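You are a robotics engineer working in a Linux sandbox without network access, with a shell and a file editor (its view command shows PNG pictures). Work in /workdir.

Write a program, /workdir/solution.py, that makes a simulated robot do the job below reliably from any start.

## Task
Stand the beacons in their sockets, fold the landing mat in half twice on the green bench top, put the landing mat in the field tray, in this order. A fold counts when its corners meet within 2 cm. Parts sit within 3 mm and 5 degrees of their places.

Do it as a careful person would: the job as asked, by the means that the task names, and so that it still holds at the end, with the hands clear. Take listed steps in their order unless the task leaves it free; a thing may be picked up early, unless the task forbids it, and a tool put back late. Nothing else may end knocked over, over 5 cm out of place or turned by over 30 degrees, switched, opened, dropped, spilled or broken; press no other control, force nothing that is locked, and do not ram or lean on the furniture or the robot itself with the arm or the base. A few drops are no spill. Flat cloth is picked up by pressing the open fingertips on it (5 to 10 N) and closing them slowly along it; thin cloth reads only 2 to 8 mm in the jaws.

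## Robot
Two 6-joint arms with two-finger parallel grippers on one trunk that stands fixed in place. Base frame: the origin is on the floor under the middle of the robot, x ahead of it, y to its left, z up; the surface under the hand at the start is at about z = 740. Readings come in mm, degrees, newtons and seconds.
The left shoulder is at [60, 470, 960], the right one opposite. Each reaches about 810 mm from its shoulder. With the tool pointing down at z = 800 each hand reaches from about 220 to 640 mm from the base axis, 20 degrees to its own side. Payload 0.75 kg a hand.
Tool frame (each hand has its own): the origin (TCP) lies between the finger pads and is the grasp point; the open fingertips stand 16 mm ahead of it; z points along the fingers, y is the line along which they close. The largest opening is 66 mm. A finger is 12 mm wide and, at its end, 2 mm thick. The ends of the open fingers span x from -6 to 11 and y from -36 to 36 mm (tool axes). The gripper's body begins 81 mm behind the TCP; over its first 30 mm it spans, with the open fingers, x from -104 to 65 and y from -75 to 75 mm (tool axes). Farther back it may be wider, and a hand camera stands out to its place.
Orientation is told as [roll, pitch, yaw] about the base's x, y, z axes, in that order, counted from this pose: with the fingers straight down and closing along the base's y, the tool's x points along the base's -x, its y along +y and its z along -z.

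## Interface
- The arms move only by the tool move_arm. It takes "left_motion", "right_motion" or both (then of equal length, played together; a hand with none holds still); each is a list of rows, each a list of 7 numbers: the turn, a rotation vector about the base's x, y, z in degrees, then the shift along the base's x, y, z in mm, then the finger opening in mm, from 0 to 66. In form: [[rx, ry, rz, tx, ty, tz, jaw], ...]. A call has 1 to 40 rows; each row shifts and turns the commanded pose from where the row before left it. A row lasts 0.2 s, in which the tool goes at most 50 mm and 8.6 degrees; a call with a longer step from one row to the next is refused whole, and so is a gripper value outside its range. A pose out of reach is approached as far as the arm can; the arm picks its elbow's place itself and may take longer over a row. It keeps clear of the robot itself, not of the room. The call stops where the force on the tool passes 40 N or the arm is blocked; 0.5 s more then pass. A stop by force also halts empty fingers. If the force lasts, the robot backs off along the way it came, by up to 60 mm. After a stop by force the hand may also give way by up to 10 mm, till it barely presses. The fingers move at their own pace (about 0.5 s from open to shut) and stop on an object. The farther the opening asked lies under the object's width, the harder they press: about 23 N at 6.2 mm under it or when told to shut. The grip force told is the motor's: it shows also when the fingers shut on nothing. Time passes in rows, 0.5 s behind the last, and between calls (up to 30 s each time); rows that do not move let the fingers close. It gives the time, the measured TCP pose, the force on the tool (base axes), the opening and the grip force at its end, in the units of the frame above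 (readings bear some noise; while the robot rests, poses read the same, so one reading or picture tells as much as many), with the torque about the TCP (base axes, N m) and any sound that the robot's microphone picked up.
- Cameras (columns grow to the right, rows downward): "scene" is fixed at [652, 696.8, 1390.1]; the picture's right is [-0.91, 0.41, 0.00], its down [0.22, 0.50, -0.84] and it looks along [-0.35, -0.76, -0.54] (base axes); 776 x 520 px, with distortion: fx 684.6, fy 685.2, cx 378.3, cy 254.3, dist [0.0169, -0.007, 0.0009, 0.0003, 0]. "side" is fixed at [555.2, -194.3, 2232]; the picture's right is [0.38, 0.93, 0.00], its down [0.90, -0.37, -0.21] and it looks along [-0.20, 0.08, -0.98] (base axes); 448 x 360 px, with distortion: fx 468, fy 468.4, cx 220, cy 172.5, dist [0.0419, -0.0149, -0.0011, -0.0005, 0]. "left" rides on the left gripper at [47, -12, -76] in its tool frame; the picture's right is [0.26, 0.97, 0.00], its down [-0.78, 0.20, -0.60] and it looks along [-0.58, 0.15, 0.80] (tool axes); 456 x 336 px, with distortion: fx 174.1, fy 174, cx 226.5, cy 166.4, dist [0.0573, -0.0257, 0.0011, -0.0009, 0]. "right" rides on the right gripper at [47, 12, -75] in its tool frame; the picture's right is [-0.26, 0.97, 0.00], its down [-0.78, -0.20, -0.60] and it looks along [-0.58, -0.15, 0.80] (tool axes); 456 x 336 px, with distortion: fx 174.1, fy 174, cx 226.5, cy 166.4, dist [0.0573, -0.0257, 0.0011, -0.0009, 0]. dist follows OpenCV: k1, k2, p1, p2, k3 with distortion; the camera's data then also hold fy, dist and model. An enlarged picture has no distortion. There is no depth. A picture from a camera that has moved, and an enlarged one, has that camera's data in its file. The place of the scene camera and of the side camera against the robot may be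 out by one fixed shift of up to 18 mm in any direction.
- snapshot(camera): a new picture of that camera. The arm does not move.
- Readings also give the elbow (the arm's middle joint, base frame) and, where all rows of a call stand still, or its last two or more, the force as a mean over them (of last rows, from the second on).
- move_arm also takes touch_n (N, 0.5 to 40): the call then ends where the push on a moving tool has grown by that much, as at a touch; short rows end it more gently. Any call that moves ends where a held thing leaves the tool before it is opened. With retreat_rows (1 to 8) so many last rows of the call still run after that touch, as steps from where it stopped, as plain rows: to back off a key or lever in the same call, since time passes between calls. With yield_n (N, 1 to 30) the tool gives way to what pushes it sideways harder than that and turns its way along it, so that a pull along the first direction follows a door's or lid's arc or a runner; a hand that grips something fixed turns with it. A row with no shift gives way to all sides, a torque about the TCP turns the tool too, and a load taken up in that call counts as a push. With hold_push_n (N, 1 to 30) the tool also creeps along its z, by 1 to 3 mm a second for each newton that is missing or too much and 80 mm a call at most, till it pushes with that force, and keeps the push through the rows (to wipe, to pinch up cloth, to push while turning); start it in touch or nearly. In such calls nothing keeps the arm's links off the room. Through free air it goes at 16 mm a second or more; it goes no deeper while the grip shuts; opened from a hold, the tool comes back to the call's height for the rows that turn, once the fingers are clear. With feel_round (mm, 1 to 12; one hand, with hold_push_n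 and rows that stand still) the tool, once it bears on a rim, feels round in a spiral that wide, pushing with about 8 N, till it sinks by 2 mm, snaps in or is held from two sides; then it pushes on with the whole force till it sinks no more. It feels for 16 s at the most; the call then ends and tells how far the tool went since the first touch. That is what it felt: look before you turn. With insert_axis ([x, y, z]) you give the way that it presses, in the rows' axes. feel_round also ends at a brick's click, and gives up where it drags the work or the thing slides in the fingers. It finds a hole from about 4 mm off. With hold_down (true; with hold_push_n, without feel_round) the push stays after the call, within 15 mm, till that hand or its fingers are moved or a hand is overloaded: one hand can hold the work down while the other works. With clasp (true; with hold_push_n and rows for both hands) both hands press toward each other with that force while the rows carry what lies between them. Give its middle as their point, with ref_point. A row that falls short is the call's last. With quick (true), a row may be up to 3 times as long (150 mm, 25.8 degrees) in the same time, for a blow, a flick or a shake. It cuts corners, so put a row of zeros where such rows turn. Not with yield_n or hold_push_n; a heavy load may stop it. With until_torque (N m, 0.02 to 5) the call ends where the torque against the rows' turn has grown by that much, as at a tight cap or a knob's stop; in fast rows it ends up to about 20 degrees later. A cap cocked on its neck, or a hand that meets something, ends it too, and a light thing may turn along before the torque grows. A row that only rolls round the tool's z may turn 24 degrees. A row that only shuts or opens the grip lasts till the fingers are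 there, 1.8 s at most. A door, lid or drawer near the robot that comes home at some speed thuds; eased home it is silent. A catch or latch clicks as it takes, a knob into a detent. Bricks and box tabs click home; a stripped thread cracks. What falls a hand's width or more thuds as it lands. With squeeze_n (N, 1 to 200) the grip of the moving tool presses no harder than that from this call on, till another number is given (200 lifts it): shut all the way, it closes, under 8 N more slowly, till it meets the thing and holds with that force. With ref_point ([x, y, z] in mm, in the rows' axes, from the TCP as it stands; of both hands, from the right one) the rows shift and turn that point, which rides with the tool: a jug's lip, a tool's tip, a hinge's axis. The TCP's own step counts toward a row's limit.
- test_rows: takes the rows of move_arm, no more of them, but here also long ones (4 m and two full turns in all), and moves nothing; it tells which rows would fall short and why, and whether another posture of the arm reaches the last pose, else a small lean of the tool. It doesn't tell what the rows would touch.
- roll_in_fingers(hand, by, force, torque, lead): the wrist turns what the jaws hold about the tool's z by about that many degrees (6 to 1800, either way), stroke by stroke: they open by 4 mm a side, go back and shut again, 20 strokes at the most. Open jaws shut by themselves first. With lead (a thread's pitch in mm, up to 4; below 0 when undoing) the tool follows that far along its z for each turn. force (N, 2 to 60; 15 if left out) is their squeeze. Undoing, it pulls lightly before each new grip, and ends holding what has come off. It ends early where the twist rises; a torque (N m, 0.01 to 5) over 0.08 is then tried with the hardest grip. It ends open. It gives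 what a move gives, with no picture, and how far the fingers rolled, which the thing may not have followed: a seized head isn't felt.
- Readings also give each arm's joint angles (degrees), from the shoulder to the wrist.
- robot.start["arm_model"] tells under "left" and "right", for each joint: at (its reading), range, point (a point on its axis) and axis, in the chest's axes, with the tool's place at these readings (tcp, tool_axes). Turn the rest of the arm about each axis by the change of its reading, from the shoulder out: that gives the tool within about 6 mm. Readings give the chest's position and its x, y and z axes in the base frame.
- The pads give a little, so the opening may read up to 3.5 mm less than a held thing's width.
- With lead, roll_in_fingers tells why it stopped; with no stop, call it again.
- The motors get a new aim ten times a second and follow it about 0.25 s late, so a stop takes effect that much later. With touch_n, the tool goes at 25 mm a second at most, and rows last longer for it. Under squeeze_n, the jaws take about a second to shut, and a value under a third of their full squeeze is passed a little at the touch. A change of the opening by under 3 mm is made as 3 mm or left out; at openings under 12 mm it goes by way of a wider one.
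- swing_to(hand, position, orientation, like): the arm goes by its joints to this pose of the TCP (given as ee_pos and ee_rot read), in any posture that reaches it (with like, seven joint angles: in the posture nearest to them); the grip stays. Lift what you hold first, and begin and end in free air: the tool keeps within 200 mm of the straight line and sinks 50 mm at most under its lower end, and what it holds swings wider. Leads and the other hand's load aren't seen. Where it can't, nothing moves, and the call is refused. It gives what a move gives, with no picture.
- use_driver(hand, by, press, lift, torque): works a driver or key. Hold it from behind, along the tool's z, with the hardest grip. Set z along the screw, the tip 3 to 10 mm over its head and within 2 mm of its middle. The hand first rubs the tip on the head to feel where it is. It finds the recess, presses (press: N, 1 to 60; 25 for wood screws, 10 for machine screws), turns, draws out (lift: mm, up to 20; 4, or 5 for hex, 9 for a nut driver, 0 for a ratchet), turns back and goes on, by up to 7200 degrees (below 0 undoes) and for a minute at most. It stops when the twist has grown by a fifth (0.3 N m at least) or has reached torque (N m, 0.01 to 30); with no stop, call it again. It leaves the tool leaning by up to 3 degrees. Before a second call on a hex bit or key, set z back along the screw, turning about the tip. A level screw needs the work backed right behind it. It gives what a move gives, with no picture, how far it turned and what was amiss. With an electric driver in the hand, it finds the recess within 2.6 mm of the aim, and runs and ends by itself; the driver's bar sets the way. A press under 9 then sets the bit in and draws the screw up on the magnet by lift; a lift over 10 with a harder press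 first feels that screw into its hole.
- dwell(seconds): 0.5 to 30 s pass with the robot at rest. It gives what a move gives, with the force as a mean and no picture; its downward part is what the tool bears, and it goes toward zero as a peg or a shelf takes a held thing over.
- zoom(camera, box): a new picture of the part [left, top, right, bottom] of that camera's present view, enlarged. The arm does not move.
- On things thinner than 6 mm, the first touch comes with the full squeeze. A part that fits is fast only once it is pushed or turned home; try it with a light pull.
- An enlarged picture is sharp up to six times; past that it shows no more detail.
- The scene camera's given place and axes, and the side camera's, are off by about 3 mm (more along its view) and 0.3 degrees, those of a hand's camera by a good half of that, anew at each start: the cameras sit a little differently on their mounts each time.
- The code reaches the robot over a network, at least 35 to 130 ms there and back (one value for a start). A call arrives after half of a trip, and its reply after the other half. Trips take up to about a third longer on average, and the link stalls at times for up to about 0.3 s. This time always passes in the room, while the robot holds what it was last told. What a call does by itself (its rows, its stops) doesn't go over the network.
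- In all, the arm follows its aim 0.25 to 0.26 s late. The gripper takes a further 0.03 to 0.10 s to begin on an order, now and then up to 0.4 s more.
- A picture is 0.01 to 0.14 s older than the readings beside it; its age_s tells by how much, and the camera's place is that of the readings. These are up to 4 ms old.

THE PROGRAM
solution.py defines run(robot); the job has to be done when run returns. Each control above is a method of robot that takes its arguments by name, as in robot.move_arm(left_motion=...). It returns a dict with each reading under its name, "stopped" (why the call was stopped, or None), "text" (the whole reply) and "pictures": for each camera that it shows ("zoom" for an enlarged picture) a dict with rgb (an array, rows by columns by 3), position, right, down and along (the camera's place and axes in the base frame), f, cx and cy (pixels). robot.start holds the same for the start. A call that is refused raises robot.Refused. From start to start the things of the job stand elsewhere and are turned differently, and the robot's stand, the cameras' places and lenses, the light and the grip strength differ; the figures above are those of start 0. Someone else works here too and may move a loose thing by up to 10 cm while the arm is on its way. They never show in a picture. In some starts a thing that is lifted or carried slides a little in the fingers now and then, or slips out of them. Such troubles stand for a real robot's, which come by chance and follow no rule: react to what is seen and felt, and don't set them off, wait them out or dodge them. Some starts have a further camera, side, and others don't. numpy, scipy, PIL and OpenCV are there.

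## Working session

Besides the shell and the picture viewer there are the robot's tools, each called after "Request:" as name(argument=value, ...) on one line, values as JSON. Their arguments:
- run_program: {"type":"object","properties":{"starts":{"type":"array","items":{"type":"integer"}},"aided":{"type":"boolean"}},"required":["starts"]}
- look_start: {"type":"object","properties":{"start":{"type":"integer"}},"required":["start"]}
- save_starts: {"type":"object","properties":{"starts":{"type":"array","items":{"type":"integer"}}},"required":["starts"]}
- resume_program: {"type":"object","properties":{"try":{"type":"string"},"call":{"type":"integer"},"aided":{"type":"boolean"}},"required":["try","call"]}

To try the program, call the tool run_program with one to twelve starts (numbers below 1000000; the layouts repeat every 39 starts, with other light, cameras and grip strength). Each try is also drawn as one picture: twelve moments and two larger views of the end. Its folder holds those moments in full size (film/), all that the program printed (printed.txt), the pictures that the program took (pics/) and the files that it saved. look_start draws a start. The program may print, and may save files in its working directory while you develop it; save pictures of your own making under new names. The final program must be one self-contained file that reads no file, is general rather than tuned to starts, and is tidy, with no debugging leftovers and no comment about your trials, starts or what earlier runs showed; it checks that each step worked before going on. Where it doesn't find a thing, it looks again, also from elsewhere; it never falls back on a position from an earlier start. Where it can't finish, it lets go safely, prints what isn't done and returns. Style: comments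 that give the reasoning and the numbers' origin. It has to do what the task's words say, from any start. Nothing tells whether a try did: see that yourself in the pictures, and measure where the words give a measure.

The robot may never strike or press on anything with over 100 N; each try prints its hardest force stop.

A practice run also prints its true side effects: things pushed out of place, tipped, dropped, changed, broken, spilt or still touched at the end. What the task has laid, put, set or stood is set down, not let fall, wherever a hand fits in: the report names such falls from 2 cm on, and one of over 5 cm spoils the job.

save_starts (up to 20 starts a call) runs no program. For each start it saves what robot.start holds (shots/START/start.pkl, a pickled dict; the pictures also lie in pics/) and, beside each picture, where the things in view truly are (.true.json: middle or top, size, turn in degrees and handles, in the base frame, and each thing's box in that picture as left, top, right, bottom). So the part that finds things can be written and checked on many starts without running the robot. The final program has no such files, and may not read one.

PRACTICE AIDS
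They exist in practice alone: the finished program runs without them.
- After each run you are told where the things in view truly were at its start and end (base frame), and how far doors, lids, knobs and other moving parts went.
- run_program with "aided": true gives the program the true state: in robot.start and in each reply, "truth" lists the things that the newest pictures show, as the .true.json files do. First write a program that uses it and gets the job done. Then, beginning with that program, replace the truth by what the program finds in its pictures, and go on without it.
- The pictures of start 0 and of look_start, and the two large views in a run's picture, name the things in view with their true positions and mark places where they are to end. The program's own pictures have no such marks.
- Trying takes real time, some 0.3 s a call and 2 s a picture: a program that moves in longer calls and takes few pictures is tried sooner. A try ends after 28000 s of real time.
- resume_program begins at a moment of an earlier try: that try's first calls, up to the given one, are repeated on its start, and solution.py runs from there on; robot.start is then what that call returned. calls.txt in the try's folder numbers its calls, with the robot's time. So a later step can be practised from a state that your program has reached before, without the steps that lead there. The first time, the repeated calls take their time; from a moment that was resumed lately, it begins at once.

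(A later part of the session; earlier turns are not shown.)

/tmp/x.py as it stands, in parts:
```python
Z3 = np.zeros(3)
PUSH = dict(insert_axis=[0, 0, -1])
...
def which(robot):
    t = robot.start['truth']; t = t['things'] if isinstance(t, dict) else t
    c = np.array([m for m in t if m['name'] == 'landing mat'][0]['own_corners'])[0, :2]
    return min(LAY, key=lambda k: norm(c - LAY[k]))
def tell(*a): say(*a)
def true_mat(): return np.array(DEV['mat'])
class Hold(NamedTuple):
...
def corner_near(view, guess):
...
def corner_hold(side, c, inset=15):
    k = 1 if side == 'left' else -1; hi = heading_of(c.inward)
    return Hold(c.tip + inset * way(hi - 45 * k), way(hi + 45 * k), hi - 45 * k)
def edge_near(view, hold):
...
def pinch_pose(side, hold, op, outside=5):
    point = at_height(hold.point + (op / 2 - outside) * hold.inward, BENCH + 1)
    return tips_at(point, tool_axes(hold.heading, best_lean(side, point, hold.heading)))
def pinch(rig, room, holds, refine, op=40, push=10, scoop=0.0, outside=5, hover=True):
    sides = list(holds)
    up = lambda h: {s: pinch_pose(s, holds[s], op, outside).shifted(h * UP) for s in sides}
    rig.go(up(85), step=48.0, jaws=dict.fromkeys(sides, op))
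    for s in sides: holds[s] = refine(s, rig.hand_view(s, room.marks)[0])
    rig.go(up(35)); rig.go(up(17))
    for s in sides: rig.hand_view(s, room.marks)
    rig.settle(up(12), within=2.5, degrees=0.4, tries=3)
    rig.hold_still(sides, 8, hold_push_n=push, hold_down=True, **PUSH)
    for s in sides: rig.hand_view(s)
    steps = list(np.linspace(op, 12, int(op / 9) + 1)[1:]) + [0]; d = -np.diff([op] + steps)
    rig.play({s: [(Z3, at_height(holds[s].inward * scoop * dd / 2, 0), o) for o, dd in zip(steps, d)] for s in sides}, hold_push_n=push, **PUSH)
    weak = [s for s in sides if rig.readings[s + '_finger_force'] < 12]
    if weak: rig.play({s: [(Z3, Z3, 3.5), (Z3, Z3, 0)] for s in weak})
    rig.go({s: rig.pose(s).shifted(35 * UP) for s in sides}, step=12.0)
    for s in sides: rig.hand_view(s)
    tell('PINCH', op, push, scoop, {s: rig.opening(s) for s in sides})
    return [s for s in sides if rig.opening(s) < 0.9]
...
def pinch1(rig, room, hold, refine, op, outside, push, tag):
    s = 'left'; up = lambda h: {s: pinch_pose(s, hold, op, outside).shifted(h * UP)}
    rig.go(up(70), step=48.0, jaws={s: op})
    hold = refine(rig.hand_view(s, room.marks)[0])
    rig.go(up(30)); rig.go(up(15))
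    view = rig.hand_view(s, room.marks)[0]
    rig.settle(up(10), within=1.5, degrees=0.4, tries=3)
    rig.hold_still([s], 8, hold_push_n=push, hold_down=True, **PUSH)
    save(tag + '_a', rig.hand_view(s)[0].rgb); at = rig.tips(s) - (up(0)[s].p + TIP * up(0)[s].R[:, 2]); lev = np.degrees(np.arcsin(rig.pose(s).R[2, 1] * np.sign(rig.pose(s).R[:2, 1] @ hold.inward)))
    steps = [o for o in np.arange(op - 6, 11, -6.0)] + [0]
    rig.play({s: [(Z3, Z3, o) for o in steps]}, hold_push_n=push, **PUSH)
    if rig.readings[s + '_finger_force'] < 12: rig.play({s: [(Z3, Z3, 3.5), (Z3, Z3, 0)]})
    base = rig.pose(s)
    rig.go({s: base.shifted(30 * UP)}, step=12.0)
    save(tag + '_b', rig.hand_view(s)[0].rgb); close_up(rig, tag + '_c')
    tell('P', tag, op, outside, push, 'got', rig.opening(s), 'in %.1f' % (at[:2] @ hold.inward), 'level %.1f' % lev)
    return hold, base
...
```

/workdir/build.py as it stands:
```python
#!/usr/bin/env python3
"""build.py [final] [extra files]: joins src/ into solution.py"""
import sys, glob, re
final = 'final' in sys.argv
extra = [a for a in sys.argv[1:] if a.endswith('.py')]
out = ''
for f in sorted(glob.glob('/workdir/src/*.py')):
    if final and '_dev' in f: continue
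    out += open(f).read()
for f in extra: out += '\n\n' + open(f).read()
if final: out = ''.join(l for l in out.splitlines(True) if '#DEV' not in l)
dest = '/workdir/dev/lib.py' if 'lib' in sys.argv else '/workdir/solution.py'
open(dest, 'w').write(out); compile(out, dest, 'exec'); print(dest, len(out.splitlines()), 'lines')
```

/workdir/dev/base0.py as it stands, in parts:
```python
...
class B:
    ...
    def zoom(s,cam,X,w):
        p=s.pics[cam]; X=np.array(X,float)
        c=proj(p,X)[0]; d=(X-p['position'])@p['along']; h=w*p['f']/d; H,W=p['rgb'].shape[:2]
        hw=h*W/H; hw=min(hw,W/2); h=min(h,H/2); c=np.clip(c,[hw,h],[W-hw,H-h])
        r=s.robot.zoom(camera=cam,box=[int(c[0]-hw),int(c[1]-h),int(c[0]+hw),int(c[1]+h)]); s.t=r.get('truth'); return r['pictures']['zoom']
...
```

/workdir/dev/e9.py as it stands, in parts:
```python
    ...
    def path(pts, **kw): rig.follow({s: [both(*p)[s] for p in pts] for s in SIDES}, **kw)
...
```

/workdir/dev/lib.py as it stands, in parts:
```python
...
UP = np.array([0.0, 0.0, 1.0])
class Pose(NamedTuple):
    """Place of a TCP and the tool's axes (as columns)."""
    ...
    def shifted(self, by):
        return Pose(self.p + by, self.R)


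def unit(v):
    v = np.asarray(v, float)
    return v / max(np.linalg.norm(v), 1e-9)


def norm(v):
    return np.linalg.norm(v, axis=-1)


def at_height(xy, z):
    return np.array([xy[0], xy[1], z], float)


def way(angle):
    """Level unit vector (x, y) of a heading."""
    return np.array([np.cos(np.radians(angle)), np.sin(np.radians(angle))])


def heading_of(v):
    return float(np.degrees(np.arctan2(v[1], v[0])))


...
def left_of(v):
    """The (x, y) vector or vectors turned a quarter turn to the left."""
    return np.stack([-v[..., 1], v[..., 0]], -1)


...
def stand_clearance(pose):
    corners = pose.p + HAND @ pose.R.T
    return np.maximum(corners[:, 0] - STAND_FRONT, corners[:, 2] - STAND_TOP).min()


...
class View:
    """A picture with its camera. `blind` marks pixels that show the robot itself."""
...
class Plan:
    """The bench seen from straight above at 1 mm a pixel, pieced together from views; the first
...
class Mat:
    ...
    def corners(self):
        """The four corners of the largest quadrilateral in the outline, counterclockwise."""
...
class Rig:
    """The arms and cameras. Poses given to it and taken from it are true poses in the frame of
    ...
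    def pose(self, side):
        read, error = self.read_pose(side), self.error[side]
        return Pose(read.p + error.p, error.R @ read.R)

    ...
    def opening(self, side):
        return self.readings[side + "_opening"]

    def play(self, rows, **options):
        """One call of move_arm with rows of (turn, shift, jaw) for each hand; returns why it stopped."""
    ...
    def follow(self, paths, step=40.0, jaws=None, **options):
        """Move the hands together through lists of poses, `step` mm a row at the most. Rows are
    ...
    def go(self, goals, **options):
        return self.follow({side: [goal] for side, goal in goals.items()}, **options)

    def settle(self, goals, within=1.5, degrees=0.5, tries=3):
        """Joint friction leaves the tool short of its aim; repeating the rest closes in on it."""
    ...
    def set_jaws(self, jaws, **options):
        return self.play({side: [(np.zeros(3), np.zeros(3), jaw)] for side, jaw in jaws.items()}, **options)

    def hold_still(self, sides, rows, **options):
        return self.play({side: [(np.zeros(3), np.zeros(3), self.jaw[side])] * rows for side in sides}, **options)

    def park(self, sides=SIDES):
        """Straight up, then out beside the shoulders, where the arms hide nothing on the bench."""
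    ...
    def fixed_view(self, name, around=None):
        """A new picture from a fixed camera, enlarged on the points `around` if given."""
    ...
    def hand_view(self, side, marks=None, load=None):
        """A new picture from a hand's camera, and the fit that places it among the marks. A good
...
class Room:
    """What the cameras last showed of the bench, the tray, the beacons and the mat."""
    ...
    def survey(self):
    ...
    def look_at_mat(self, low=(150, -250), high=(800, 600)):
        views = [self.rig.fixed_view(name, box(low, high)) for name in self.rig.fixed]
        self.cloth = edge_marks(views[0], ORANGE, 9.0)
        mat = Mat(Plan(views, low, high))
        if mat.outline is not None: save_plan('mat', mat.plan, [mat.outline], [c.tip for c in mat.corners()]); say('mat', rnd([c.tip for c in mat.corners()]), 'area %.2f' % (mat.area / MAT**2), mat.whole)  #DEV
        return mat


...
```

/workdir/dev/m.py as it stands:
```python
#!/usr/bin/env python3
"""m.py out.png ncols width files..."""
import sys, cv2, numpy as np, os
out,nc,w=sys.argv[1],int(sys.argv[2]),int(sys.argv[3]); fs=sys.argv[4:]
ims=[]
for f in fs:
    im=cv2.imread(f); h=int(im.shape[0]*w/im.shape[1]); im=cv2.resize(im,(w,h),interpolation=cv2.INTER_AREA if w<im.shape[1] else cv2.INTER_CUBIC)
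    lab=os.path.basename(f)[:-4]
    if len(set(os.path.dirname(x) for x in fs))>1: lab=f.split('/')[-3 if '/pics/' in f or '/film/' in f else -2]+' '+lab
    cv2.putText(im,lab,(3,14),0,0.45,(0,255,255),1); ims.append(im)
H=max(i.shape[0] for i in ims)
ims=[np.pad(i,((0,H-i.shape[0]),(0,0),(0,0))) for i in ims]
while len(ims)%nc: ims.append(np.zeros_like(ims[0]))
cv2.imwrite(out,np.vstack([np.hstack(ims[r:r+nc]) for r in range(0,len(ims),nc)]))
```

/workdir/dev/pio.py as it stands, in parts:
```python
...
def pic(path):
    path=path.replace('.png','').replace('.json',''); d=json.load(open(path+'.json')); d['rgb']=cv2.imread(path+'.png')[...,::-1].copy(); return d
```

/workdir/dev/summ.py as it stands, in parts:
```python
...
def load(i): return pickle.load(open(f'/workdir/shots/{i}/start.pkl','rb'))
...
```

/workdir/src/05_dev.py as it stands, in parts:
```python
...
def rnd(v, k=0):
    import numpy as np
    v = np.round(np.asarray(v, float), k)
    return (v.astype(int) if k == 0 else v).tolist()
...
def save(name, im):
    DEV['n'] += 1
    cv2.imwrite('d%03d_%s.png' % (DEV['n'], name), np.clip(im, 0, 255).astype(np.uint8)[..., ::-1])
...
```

View /workdir/view/a.png

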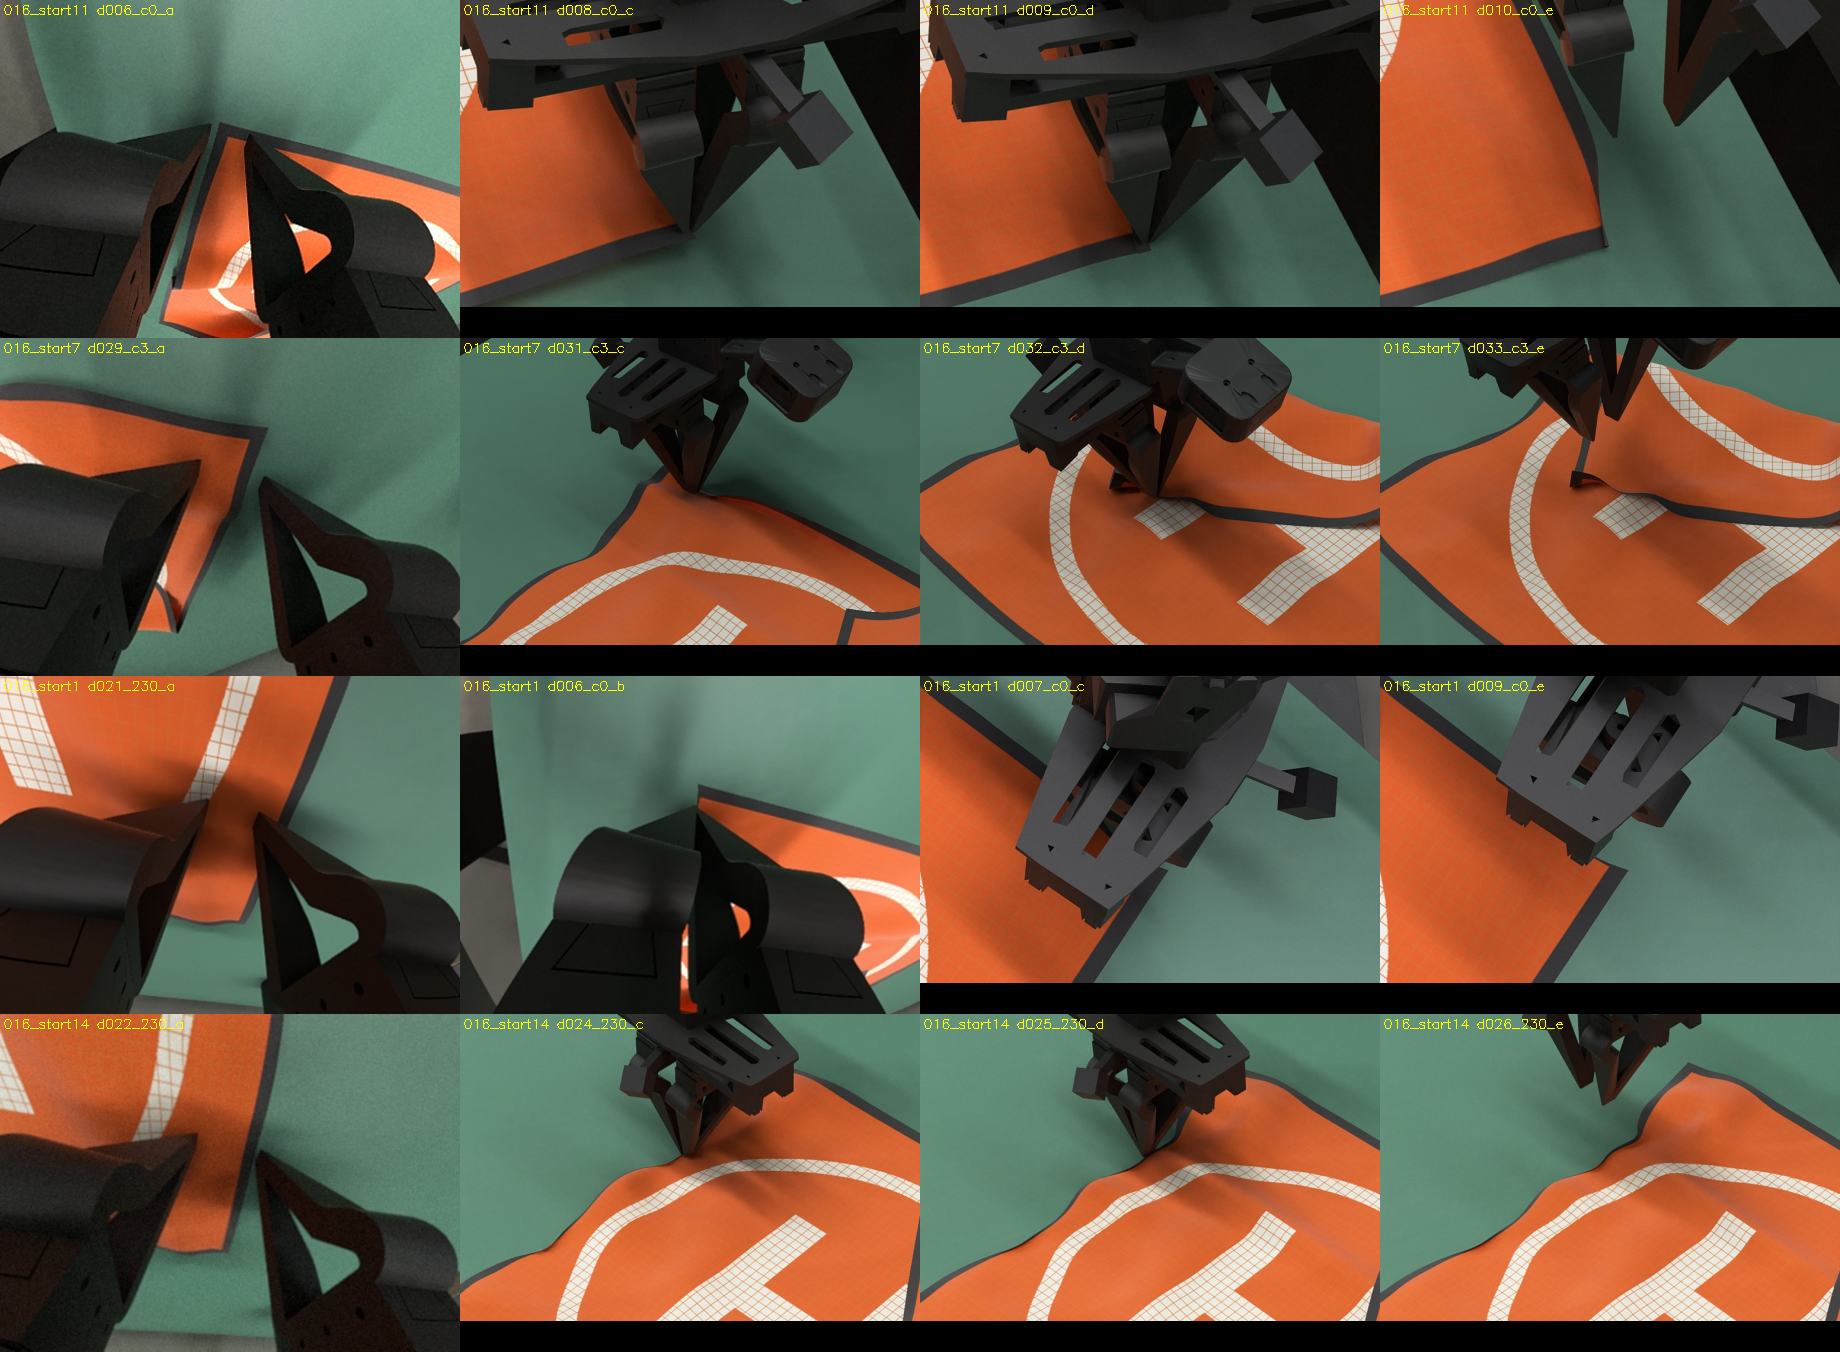

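```bash
cd /workdir/runs && for s in 1 7 17 20 24 26 35; do echo == $s; awk '/hold_down/{f=1} f{print} /^P c0/{exit}' 016_start$s/log.txt | cut -c1-130; done
```

```text
== 1
 15 t=13 l [307.8,201.7,757.8] [0.6,-0.5,-79.7] F[-2,3,14] o15.3 g0 hold_push_n hold_down  
  TRUE mat [[302, 218, 740], [343, -115, 753], [621, 99, 741], [658, 260, 740]] top 774.0 open 0.81
 17 t=18 l [307.6,201.9,758.0] [0.5,-0.3,-79.7] F[-1,1,10] o1.8 g2 hold_push_n  
 18 t=21 l [307.8,201.7,758.1] [0.5,-0.3,-79.7] F[-1,2,0] o0.0 g17   
 19 t=22 l [300.6,207.2,770.4] [-1.2,1.5,-79.9] F[2,-3,-6] o0.0 g16   
  TRUE mat [[301, 223, 740], [345, -118, 753], [620, 100, 741], [646, 279, 740]] top 773.0 open 0.85
  TRUE mat [[301, 223, 740], [345, -118, 752], [620, 100, 741], [646, 279, 740]] top 773.0 open 0.85
P c0 16 4 7 got 0.0 in 1.7 level 0.6
== 7
 15 t=14 l [317.2,286.6,759.9] [0.3,-0.1,-92.0] F[4,-2,6] o15.8 g0 hold_push_n hold_down  
  TRUE mat [[301, 296, 740], [312, -40, 753], [608, 149, 741], [660, 304, 740]] top 774.0 open 0.81
 17 t=16 l [317.2,286.4,759.8] [0.4,-0.2,-92.1] F[0,0,16] o0.0 g19 hold_push_n  
 18 t=17 l [309.7,290.5,776.8] [-1.4,0.8,-92.0] F[3,-2,-5] o0.0 g19   
  TRUE mat [[307, 298, 740], [313, -41, 752], [608, 149, 741], [654, 321, 740]] top 774.0 open 0.84
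P c0 16 -5 7 got 0.0 in 0.7 level 0.3
== 17
 14 t=14 l [334.9,255.8,757.8] [0.2,0.1,-90.1] F[-1,0,13] o22.2 g0 hold_push_n hold_down  
  TRUE mat [[325, 262, 740], [314, -74, 753], [621, 95, 741], [683, 245, 740]] top 774.0 open 0.8
 16 t=15 l [334.9,255.8,758.0] [0.2,0.2,-90.1] F[-1,1,10] o0.0 g17 hold_push_n  
 17 t=17 l [328.9,260.6,773.1] [-1.4,1.6,-90.3] F[2,-1,-6] o0.0 g17   
  TRUE mat [[329, 264, 740], [318, -87, 752], [617, 99, 741], [664, 274, 740]] top 772.0 open 0.84
P c0 22 -5 7 got 0.0 in 1.0 level 0.2
== 20
 16 t=15 l [324.8,249.5,760.9] [0.0,-0.4,-91.3] F[-3,2,11] o27.8 g0 hold_push_n hold_down  
  TRUE mat [[313, 266, 740], [294, -69, 752], [605, 93, 741], [670, 243, 740]] top 774.0 open 0.81
 18 t=17 l [325.9,249.3,761.1] [0.3,-0.4,-91.5] F[-1,1,11] o0.0 g25 hold_push_n  
 19 t=18 l [321.3,254.8,777.2] [-1.2,0.7,-91.6] F[2,-4,-6] o0.0 g25   
  TRUE mat [[319, 269, 741], [298, -79, 753], [602, 97, 741], [654, 270, 740]] top 772.0 open 0.84
P c0 28 4 7 got 0.0 in 0.1 level 0.0
== 24
 16 t=16 l [349.2,265.0,755.0] [0.6,-0.5,-103.2] F[-5,1,17] o27.6 g0 hold_push_n hold_down  
  TRUE mat [[343, 281, 740], [258, -44, 752], [594, 55, 741], [688, 189, 740]] top 774.0 open 0.81
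 18 t=19 l [350.3,265.2,755.6] [0.7,-0.3,-103.1] F[-1,-1,19] o0.0 g26 hold_push_n  
  TEXT 3 rows: left joints allow a turn about the tool's z of: [110.0, -240.0] / stopped in row 3 (left hand): the held thing left
 19 t=20 l [341.3,271.6,766.3] [-2.0,0.9,-103.3] F[0,-1,1] o0.0 g25  stopped in row 3 (left hand): the held thing left the tool; t
  TRUE mat [[350, 282, 745], [261, -60, 753], [590, 63, 741], [673, 224, 740]] top 772.0 open 0.85
P c0 28 4 12 got 0.0 in 1.6 level 0.6
== 26
 16 t=15 l [354.3,291.0,759.0] [1.1,-0.4,-102.0] F[-4,1,11] o27.6 g0 hold_push_n hold_down  
  TRUE mat [[336, 302, 740], [265, -28, 753], [598, 84, 741], [685, 225, 740]] top 773.0 open 0.82
 18 t=22 l [354.9,291.0,758.9] [1.2,-0.4,-101.9] F[-1,0,12] o0.0 g17 hold_push_n  
 19 t=23 l [349.6,294.1,776.3] [-0.4,0.1,-101.9] F[4,-4,-6] o0.0 g17   
  TRUE mat [[347, 301, 741], [266, -32, 753], [597, 86, 741], [679, 248, 740]] top 773.0 open 0.84
P c0 28 -5 7 got 0.0 in 5.0 level 1.1
== 35
 14 t=14 l [291.4,252.8,759.0] [0.6,-0.7,-89.3] F[2,-2,8] o28.1 g0 hold_push_n hold_down  
  TRUE mat [[263, 269, 740], [242, -67, 753], [554, 95, 741], [620, 244, 740]] top 774.0 open 0.81
 16 t=15 l [292.4,252.8,759.1] [0.8,-0.8,-89.2] F[-1,2,14] o0.0 g18 hold_push_n  
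 17 t=16 l [285.2,259.7,776.4] [-1.0,0.8,-89.2] F[2,-3,-6] o0.0 g18   
  TRUE mat [[271, 272, 741], [245, -73, 753], [553, 97, 741], [608, 270, 740]] top 773.0 open 0.83
P c0 28 -5 12 got 0.0 in 2.4 level 0.6
```

```bash
cd /workdir/runs && ls 016_start17/pics | grep png | head -20 | tr '\n' ' '; python3 - <<'E'
import json,glob
for s in (17,20):
  print([f.split('/')[-1] for f in sorted(glob.glob(f'016_start{s}/pics/*zoom.json')) if json.load(open(f))['position'][2]>2000])
E
sed -n 1,40p 016_start17/log.txt | cut -c1-150
```

```text
000_left.png 000_right.png 000_scene.png 000_side.png 002_side.png 003_scene.png 004_zoom.png 005_zoom.png 006_zoom.png 007_zoom.png 009_left.png 013_left.png 016_left.png 020_left.png 021_zoom.png 022_zoom.png 025_zoom.png 026_zoom.png 029_left.png 032_left.png []
[]
 1 t=4 l [235.4,623.0,1059.1] [-1.3,-0.5,-0.2] F[-4,-3,-4] o66.0 g0 | r [233.0,-621.4,1052.8] [1.0,-0.4,0.1] F[-4,4,-6] o66.0 g0   
  TRUE mat [[324, 262, 740], [314, -74, 753], [621, 95, 741], [683, 245, 740]] top 774.0 open 0.81
  fit d1 scene [0.1,0.1,-0.1] [-6,5,-2] sd[0.1,0.2,0.1,4,1,3] 380/507
  tray score 0.29
tray side [266.9, -441.1] 0.2
mat [[660, 28], [671, 253], [321, 268], [306, -64]] area 0.79 True
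 8 t=8 l [332.0,261.3,828.4] [-0.6,0.1,-93.3] F[-5,4,3] o22.0 g0   
  fit d3 left [-2.6,0.4,-1.3] [-8,4,2] sd[0.2,0.3,0.4,2,1,1] 104/198
  corner [318, 268] was [321, 268] angle 91
 10 t=10 l [333.3,255.4,787.1] [-0.4,0.3,-90.6] F[-5,5,3] o22.0 g0   
 11 t=10 l [337.6,251.1,775.0] [0.7,-0.7,-90.6] F[0,-1,4] o22.0 g0   
  fit d5 left [0.3,0.1,0.1] [0,1,-1] sd[0.6,0.4,0.6,3,1,3] 59/131
 13 t=12 l [334.4,255.8,766.4] [-0.0,0.3,-90.1] F[1,-1,4] o22.0 g0   
 14 t=14 l [334.9,255.8,757.8] [0.2,0.1,-90.1] F[-1,0,13] o22.2 g0 hold_push_n hold_down  
  TRUE mat [[325, 262, 740], [314, -74, 753], [621, 95, 741], [683, 245, 740]] top 774.0 open 0.8
 16 t=15 l [334.9,255.8,758.0] [0.2,0.2,-90.1] F[-1,1,10] o0.0 g17 hold_push_n  
 17 t=17 l [328.9,260.6,773.1] [-1.4,1.6,-90.3] F[2,-1,-6] o0.0 g17   
  TRUE mat [[329, 264, 740], [318, -87, 752], [617, 99, 741], [664, 274, 740]] top 772.0 open 0.84
P c0 22 -5 7 got 0.0 in 1.0 level 0.2
 21 t=18 l [329.4,260.5,774.0] [-1.3,1.6,-90.3] F[4,-2,-4] o20.0 g0   
 22 t=20 l [329.2,260.1,842.0] [-1.4,1.6,-90.4] F[0,0,-5] o20.0 g0   
  TRUE mat [[329, 264, 740], [318, -87, 753], [617, 99, 741], [664, 274, 740]] top 772.0 open 0.84
R c0 22 -5 7 False held [0, 3, -17] before [0, 3, -17] after [0, 3, -17]
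 25 t=23 l [454.7,234.7,836.8] [0.0,1.6,-3.1] F[-8,5,0] o27.9 g0   
  fit d11 left [-0.6,-0.2,-0.5] [-1,1,0] sd[0.3,0.2,0.4,1,1,1] 112/157
  edge off -18.4
 27 t=24 l [456.2,252.8,790.3] [-0.2,0.0,-2.3] F[0,0,2] o27.9 g0   
 28 t=25 l [453.8,255.5,772.4] [-0.2,-0.2,-2.5] F[1,-1,4] o27.9 g0   
  fit d13 left [0.1,-0.0,0.4] [0,1,1] sd[0.8,0.3,0.5,2,1,2] 55/78
 30 t=26 l [451.2,257.9,764.3] [0.4,0.6,-2.6] F[-5,2,3] o27.9 g0   
 31 t=27 l [452.8,256.9,765.0] [0.3,0.4,-2.6] F[-6,3,3] o27.9 g0   
 32 t=28 l [453.7,255.3,765.1] [-0.2,0.1,-2.9] F[-3,2,1] o27.9 g0   
 33 t=30 l [457.7,253.1,759.3] [-0.6,-1.0,-2.7] F[-6,4,10] o28.2 g1 hold_push_n hold_down  
  TRUE mat [[331, 265, 740], [318, -86, 753], [617, 99, 741], [666, 271, 740]] top 772.0 open 0.84
 35 t=33 l [458.8,252.0,759.3] [-0.6,-1.2,-2.8] F[-7,5,11] o0.0 g17 hold_push_n  
 36 t=34 l [450.8,256.7,763.9] [0.7,1.1,-2.7] F[2,-1,-5] o0.0 g17   
  TRUE mat [[330, 276, 740], [317, -78, 752], [614, 109, 741], [657, 284, 740]] top 773.0 open 0.83
  TRUE mat [[330, 276, 740], [316, -78, 752], [614, 109, 741], [657, 284, 740]] top 773.0 open 0.83
P 130 28 -5 7 got 0.0 in 2.2 level 0.6
  TRUE mat [[330, 276, 740], [317, -78, 752], [614, 109, 741], [657, 284, 740]] top 773.0 open 0.83
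```

```bash
cd /workdir/runs/016_start17/pics && python3 /workdir/dev/m.py /workdir/view/a.png 3 600 006_zoom.png 026_zoom.png 007_zoom.png 016_left.png 020_left.png 021_zoom.png
```

```text
(no output)
```

View /workdir/view/a.png

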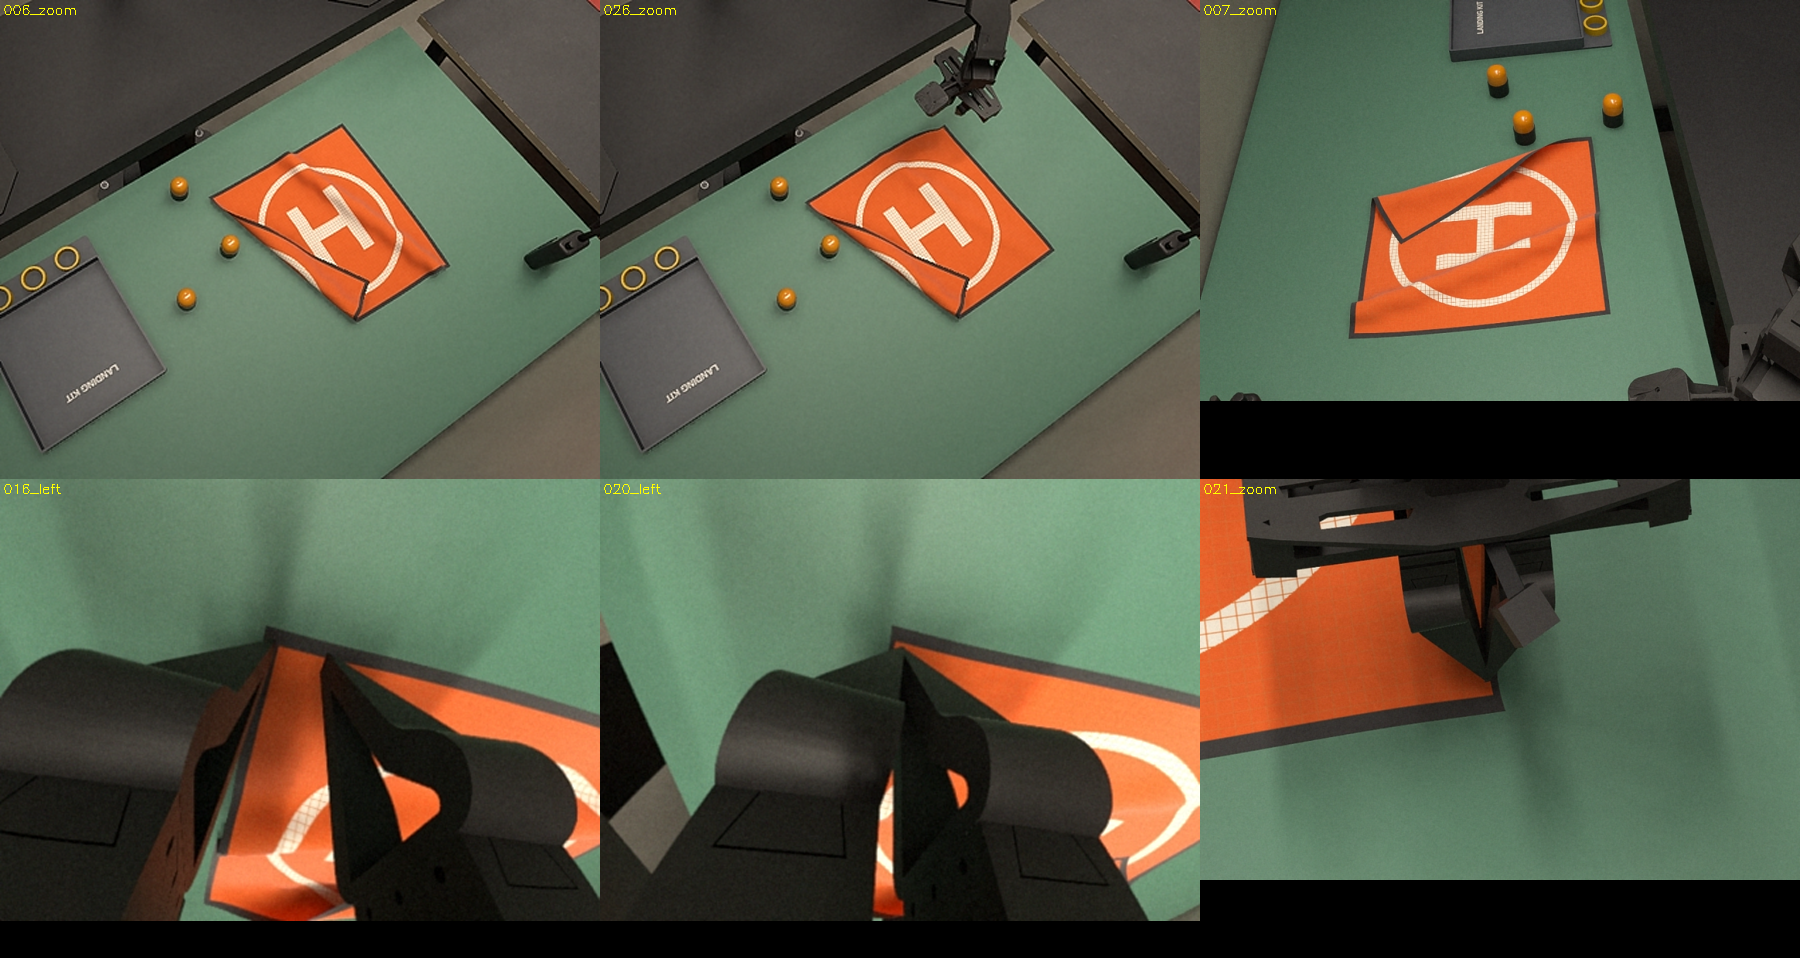

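```bash
cd /workdir && ./build.py lib >/dev/null; cat dev/pio.py; cat > /tmp/p.py <<'E'
import sys; sys.path.insert(0,'/workdir/dev')
from lib import *
from pio import *
import json
ims=[]
for n in ('006','026'):
    v=View(pic(f'/workdir/runs/016_start17/pics/{n}_zoom.png'))
    P=Plan([v],np.array([280,-120]),np.array([720,320])); im=np.clip(P.rgb,0,255).astype(np.uint8).transpose(1,0,2)[::-1,::-1]
    im=cv2.resize(im,None,fx=2,fy=2,interpolation=cv2.INTER_CUBIC).copy()
    for k in range(0,880,80): im[k,::4]=255; im[::4,k]=255
    ims.append(im[...,::-1])
cv2.imwrite('/workdir/view/a.png',np.hstack(ims))
E
python3 /tmp/p.py
```

```text
import json, cv2, numpy as np
def pic(path):
    path=path.replace('.png','').replace('.json',''); d=json.load(open(path+'.json')); d['rgb']=cv2.imread(path+'.png')[...,::-1].copy(); return d
```

View /workdir/view/a.png

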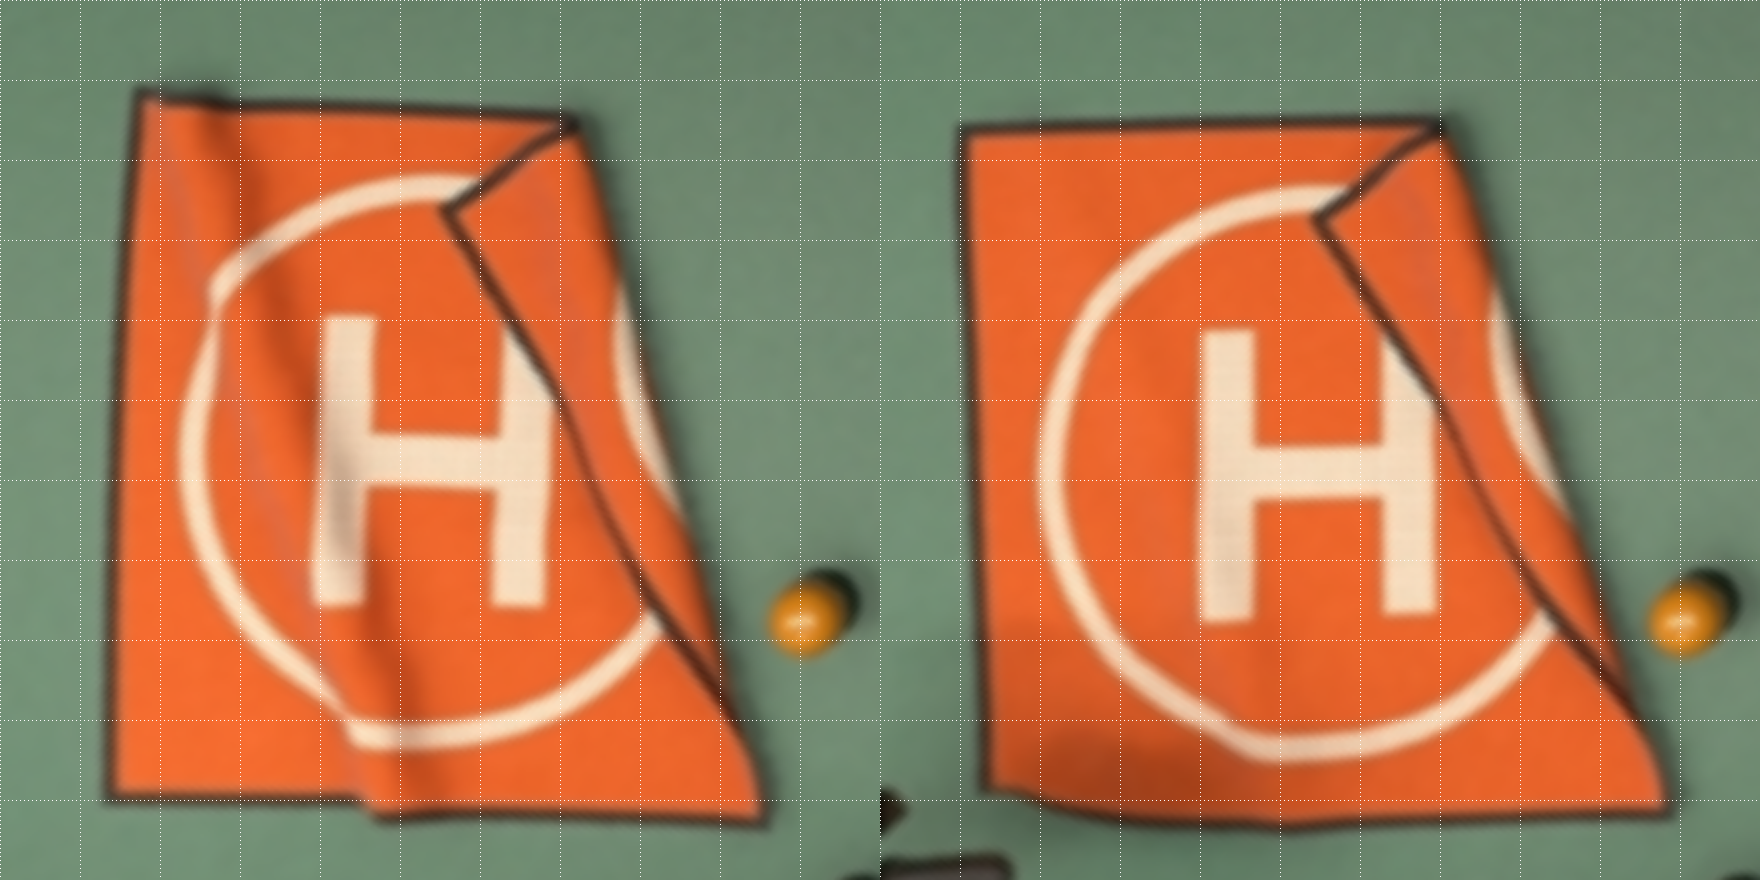

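```bash
cd /workdir && cat > /tmp/p.py <<'E'
import sys; sys.path.insert(0,'/workdir/dev')
from lib import *
from pio import *
ims=[]
for f in ('016_start17/pics/025_zoom.png','016_start11/pics/025_zoom.png'):
    import glob,os
    f='/workdir/runs/'+f
    if not os.path.exists(f): f=sorted(glob.glob(os.path.dirname(os.path.dirname(f))+'/*c0_e.png'))[0]
    im=cv2.imread(f).astype(np.float32); g=im[...,1]+im[...,2]
    hp=cv2.GaussianBlur(g,(0,0),0.8)-cv2.GaussianBlur(g,(0,0),4)
    ims.append(np.vstack([im,np.dstack([np.clip(128+hp*30,0,255)]*3)]))
cv2.imwrite('/workdir/view/a.png',np.hstack(ims))
E
python3 /tmp/p.py
```

```text
[ WARN:0@0.207] global loadsave.cpp:1063 imwrite_ Unsupported depth image for selected encoder is fallbacked to CV_8U.
```

View /workdir/view/a.png

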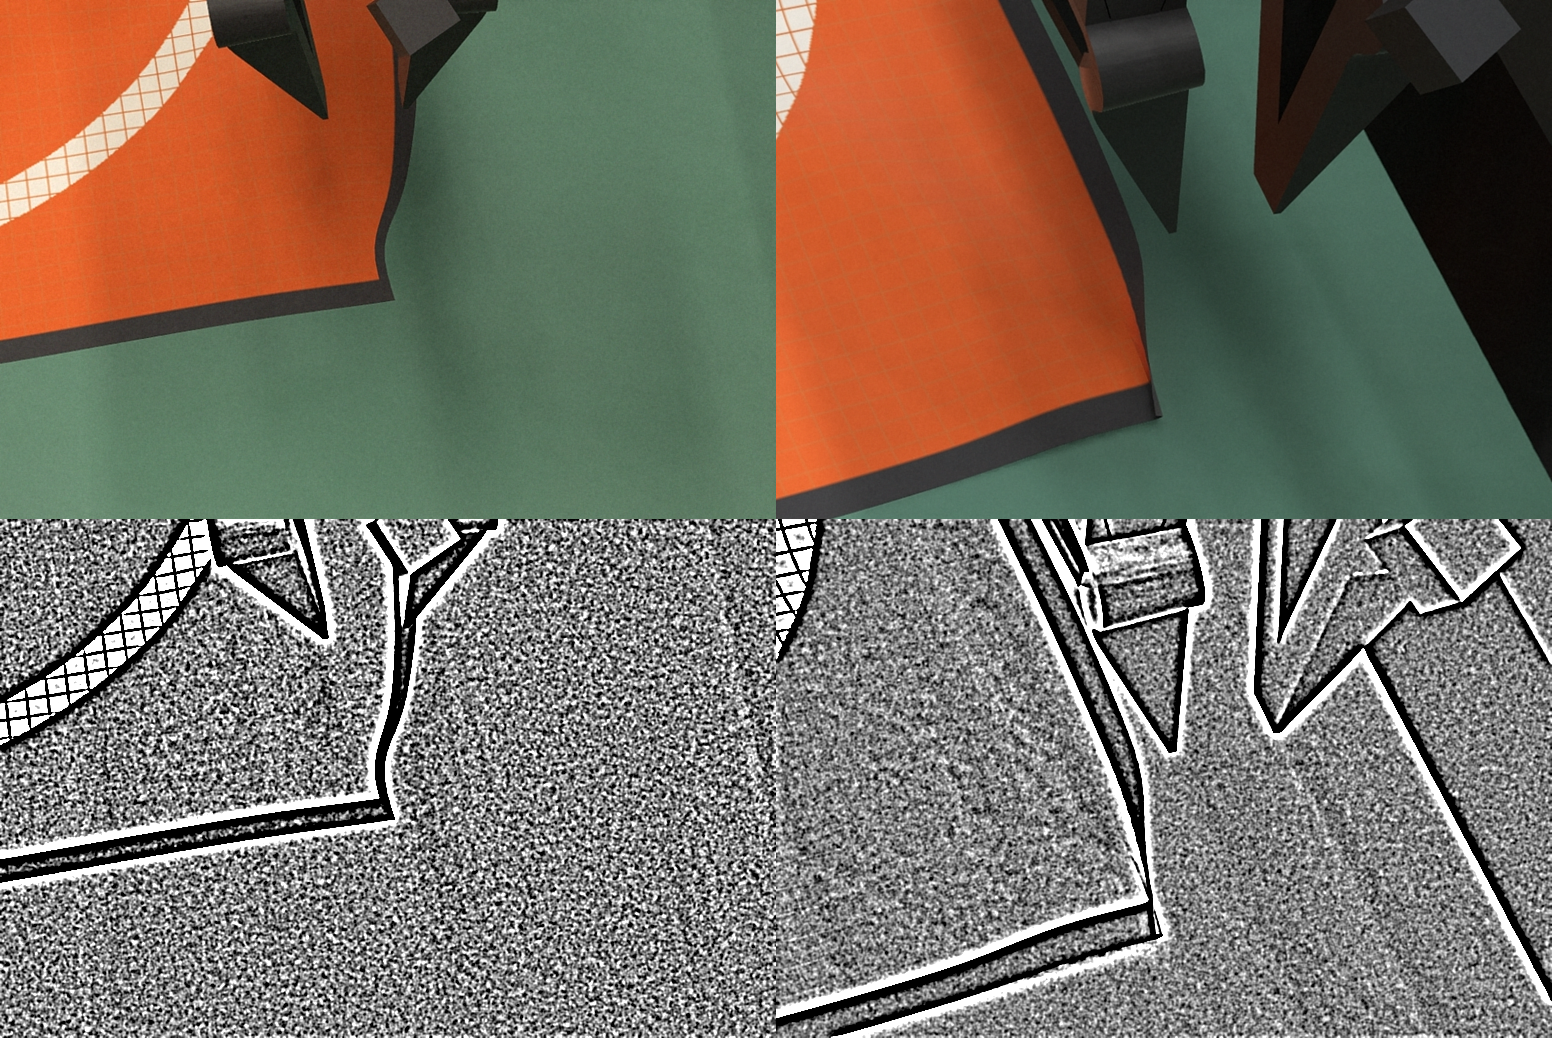

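```bash
cd /workdir
cat > dev/e11.py <<'E'
COMBOS = [(op, out, speed) for speed in 'AB' for op in (42, 50, 58) for out in (4, -5)]
STARTS = [1, 5, 7, 10, 11, 14, 17, 19, 20, 24, 26, 35]
def close_up(rig, name, p):
    save(name, rig.fixed_view('scene', np.array([p - 40, p + 40])).rgb)
def pinch1(rig, room, s, hold, refine, op, outside, speed, tag, push=9):
    up = lambda h: {s: pinch_pose(s, hold, op, outside).shifted(h * UP)}
    rig.go({s: Pose(rig.pose(s).p + UP * max(0, 830 - rig.pose(s).p[2]), rig.pose(s).R)})
    rig.go(up(70), step=48.0, jaws={s: op})
    hold = refine(rig.hand_view(s, room.marks)[0])
    rig.go(up(30)); rig.go(up(17))
    rig.hand_view(s, room.marks)
    rig.settle(up(12), within=1.5, degrees=0.4, tries=3)
    rig.hold_still([s], 8, hold_push_n=push, hold_down=True, **PUSH)
    rig.hand_view(s); t0 = true_mat(); lev = np.degrees(np.arcsin(rig.pose(s).R[2, 1] * np.sign(rig.pose(s).R[:2, 1] @ hold.inward)))
    if speed == 'A': rig.play({s: [(Z3, Z3, o) for o in list(np.arange(op - 4, 11, -4.0)) + [0]]}, hold_push_n=push, squeeze_n=200, **PUSH)
    else: rig.play({s: [(Z3, Z3, 0), (Z3, Z3, 0)]}, hold_push_n=push, squeeze_n=20, **PUSH)
    g = rig.readings[s + '_finger_force']
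    if g < 12: rig.play({s: [(Z3, Z3, 3.5), (Z3, Z3, 0)]})
    base = rig.pose(s); save(tag + '_a', rig.hand_view(s)[0].rgb); tips = rig.tips(s)
    rel = {i: rnd([-(true_mat()[i] - tips)[:2] @ hold.inward, -(true_mat()[i] - tips)[:2] @ way(hold.heading), true_mat()[i][2] - 740]) for i in range(4)}
    rig.go({s: base.shifted(35 * UP)}, step=12.0)
    save(tag + '_b', rig.hand_view(s)[0].rgb)
    tell('P', tag, op, outside, speed, 'got', rig.opening(s), 'g', g, 'level %.1f' % lev)
    return hold, base, rel
def run(robot):
    k = STARTS.index(which(robot))
    rig = Rig(robot); room = Room(rig); room.survey()
    def rel(i, hold, tips): d = true_mat()[i] - tips; return rnd([-d[:2] @ hold.inward, -d[:2] @ way(hold.heading), true_mat()[i][2] - 740])
    for j, where in enumerate(('c0', 'c1', 'c3', 'mid', 'c0again')):
        op, outside, speed = COMBOS[(k + 5 * j) % 12]; s = 'right' if where == 'c1' else 'left'; i = {'c0': 0, 'c0again': 0, 'c1': 1, 'c3': 3}.get(where)
        mat = room.look_at_mat(); t = true_mat()[:, :2]; e = unit(t[3] - t[0])
        if i is not None:
            c = min(mat.corners(), key=lambda c: norm(c.tip - t[i]))
            def mk(c):
                if where != 'c3': return corner_hold(s, c, 12)
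                hi = heading_of(c.inward); return Hold(c.tip + 12 * way(hi - 45), way(hi + 45), hi + 135)
            def refine(view): return mk(corner_near(view, c))
            hold = mk(c)
            if stand_clearance(pinch_pose(s, hold, op, outside)) < 0: continue
        else:
            hold = Hold(t[0] + 170 * e, -left_of(e), heading_of(e)); first = hold
            def refine(view): return edge_near(view, first)
        hold, base, closed = pinch1(rig, room, s, hold, refine, op, outside, speed, where)
        inward = at_height(hold.inward, 0); got = rig.opening(s) > 0.9; inverse = (k // 2 + j) % 2
        if got: rig.go({s: base.shifted(50 * UP - 10 * inward)}, step=20.0); rig.settle({s: base.shifted(6 * UP - 18 * inward)}, within=2.5, degrees=0.7)
        if got and inverse: rig.hold_still([s], 6, hold_push_n=5, hold_down=True, **PUSH)
        tips = rig.tips(s); rig.hand_view(s)
        if i is not None: before = rel(i, hold, tips)
        if got and inverse: rig.play({s: [(Z3, Z3, o) for o in (14, 26, op - 6)]}, hold_push_n=5, squeeze_n=200, **PUSH)
        else: rig.set_jaws({s: 20}, squeeze_n=200)
        rig.go({s: rig.pose(s).shifted(70 * UP)}, step=20.0)
        close_up(rig, where + '_e', tips); t1 = true_mat()[:, :2]; n = {0: 3, 1: 2, 3: 2}.get(i)
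        if i is not None: tell('R', where, op, outside, speed, got, 'inv' if inverse else 'plain', 'closed', closed[i], 'before', before, 'after', rel(i, hold, tips), 'len03', rnd(norm(t1[0] - t1[3])))
        rig.park([s]); rig.park([s])
E
cat dev/c1.py dev/e11.py > /tmp/x.py; ./build.py /tmp/x.py
```

```text
/workdir/solution.py 1190 lines
```

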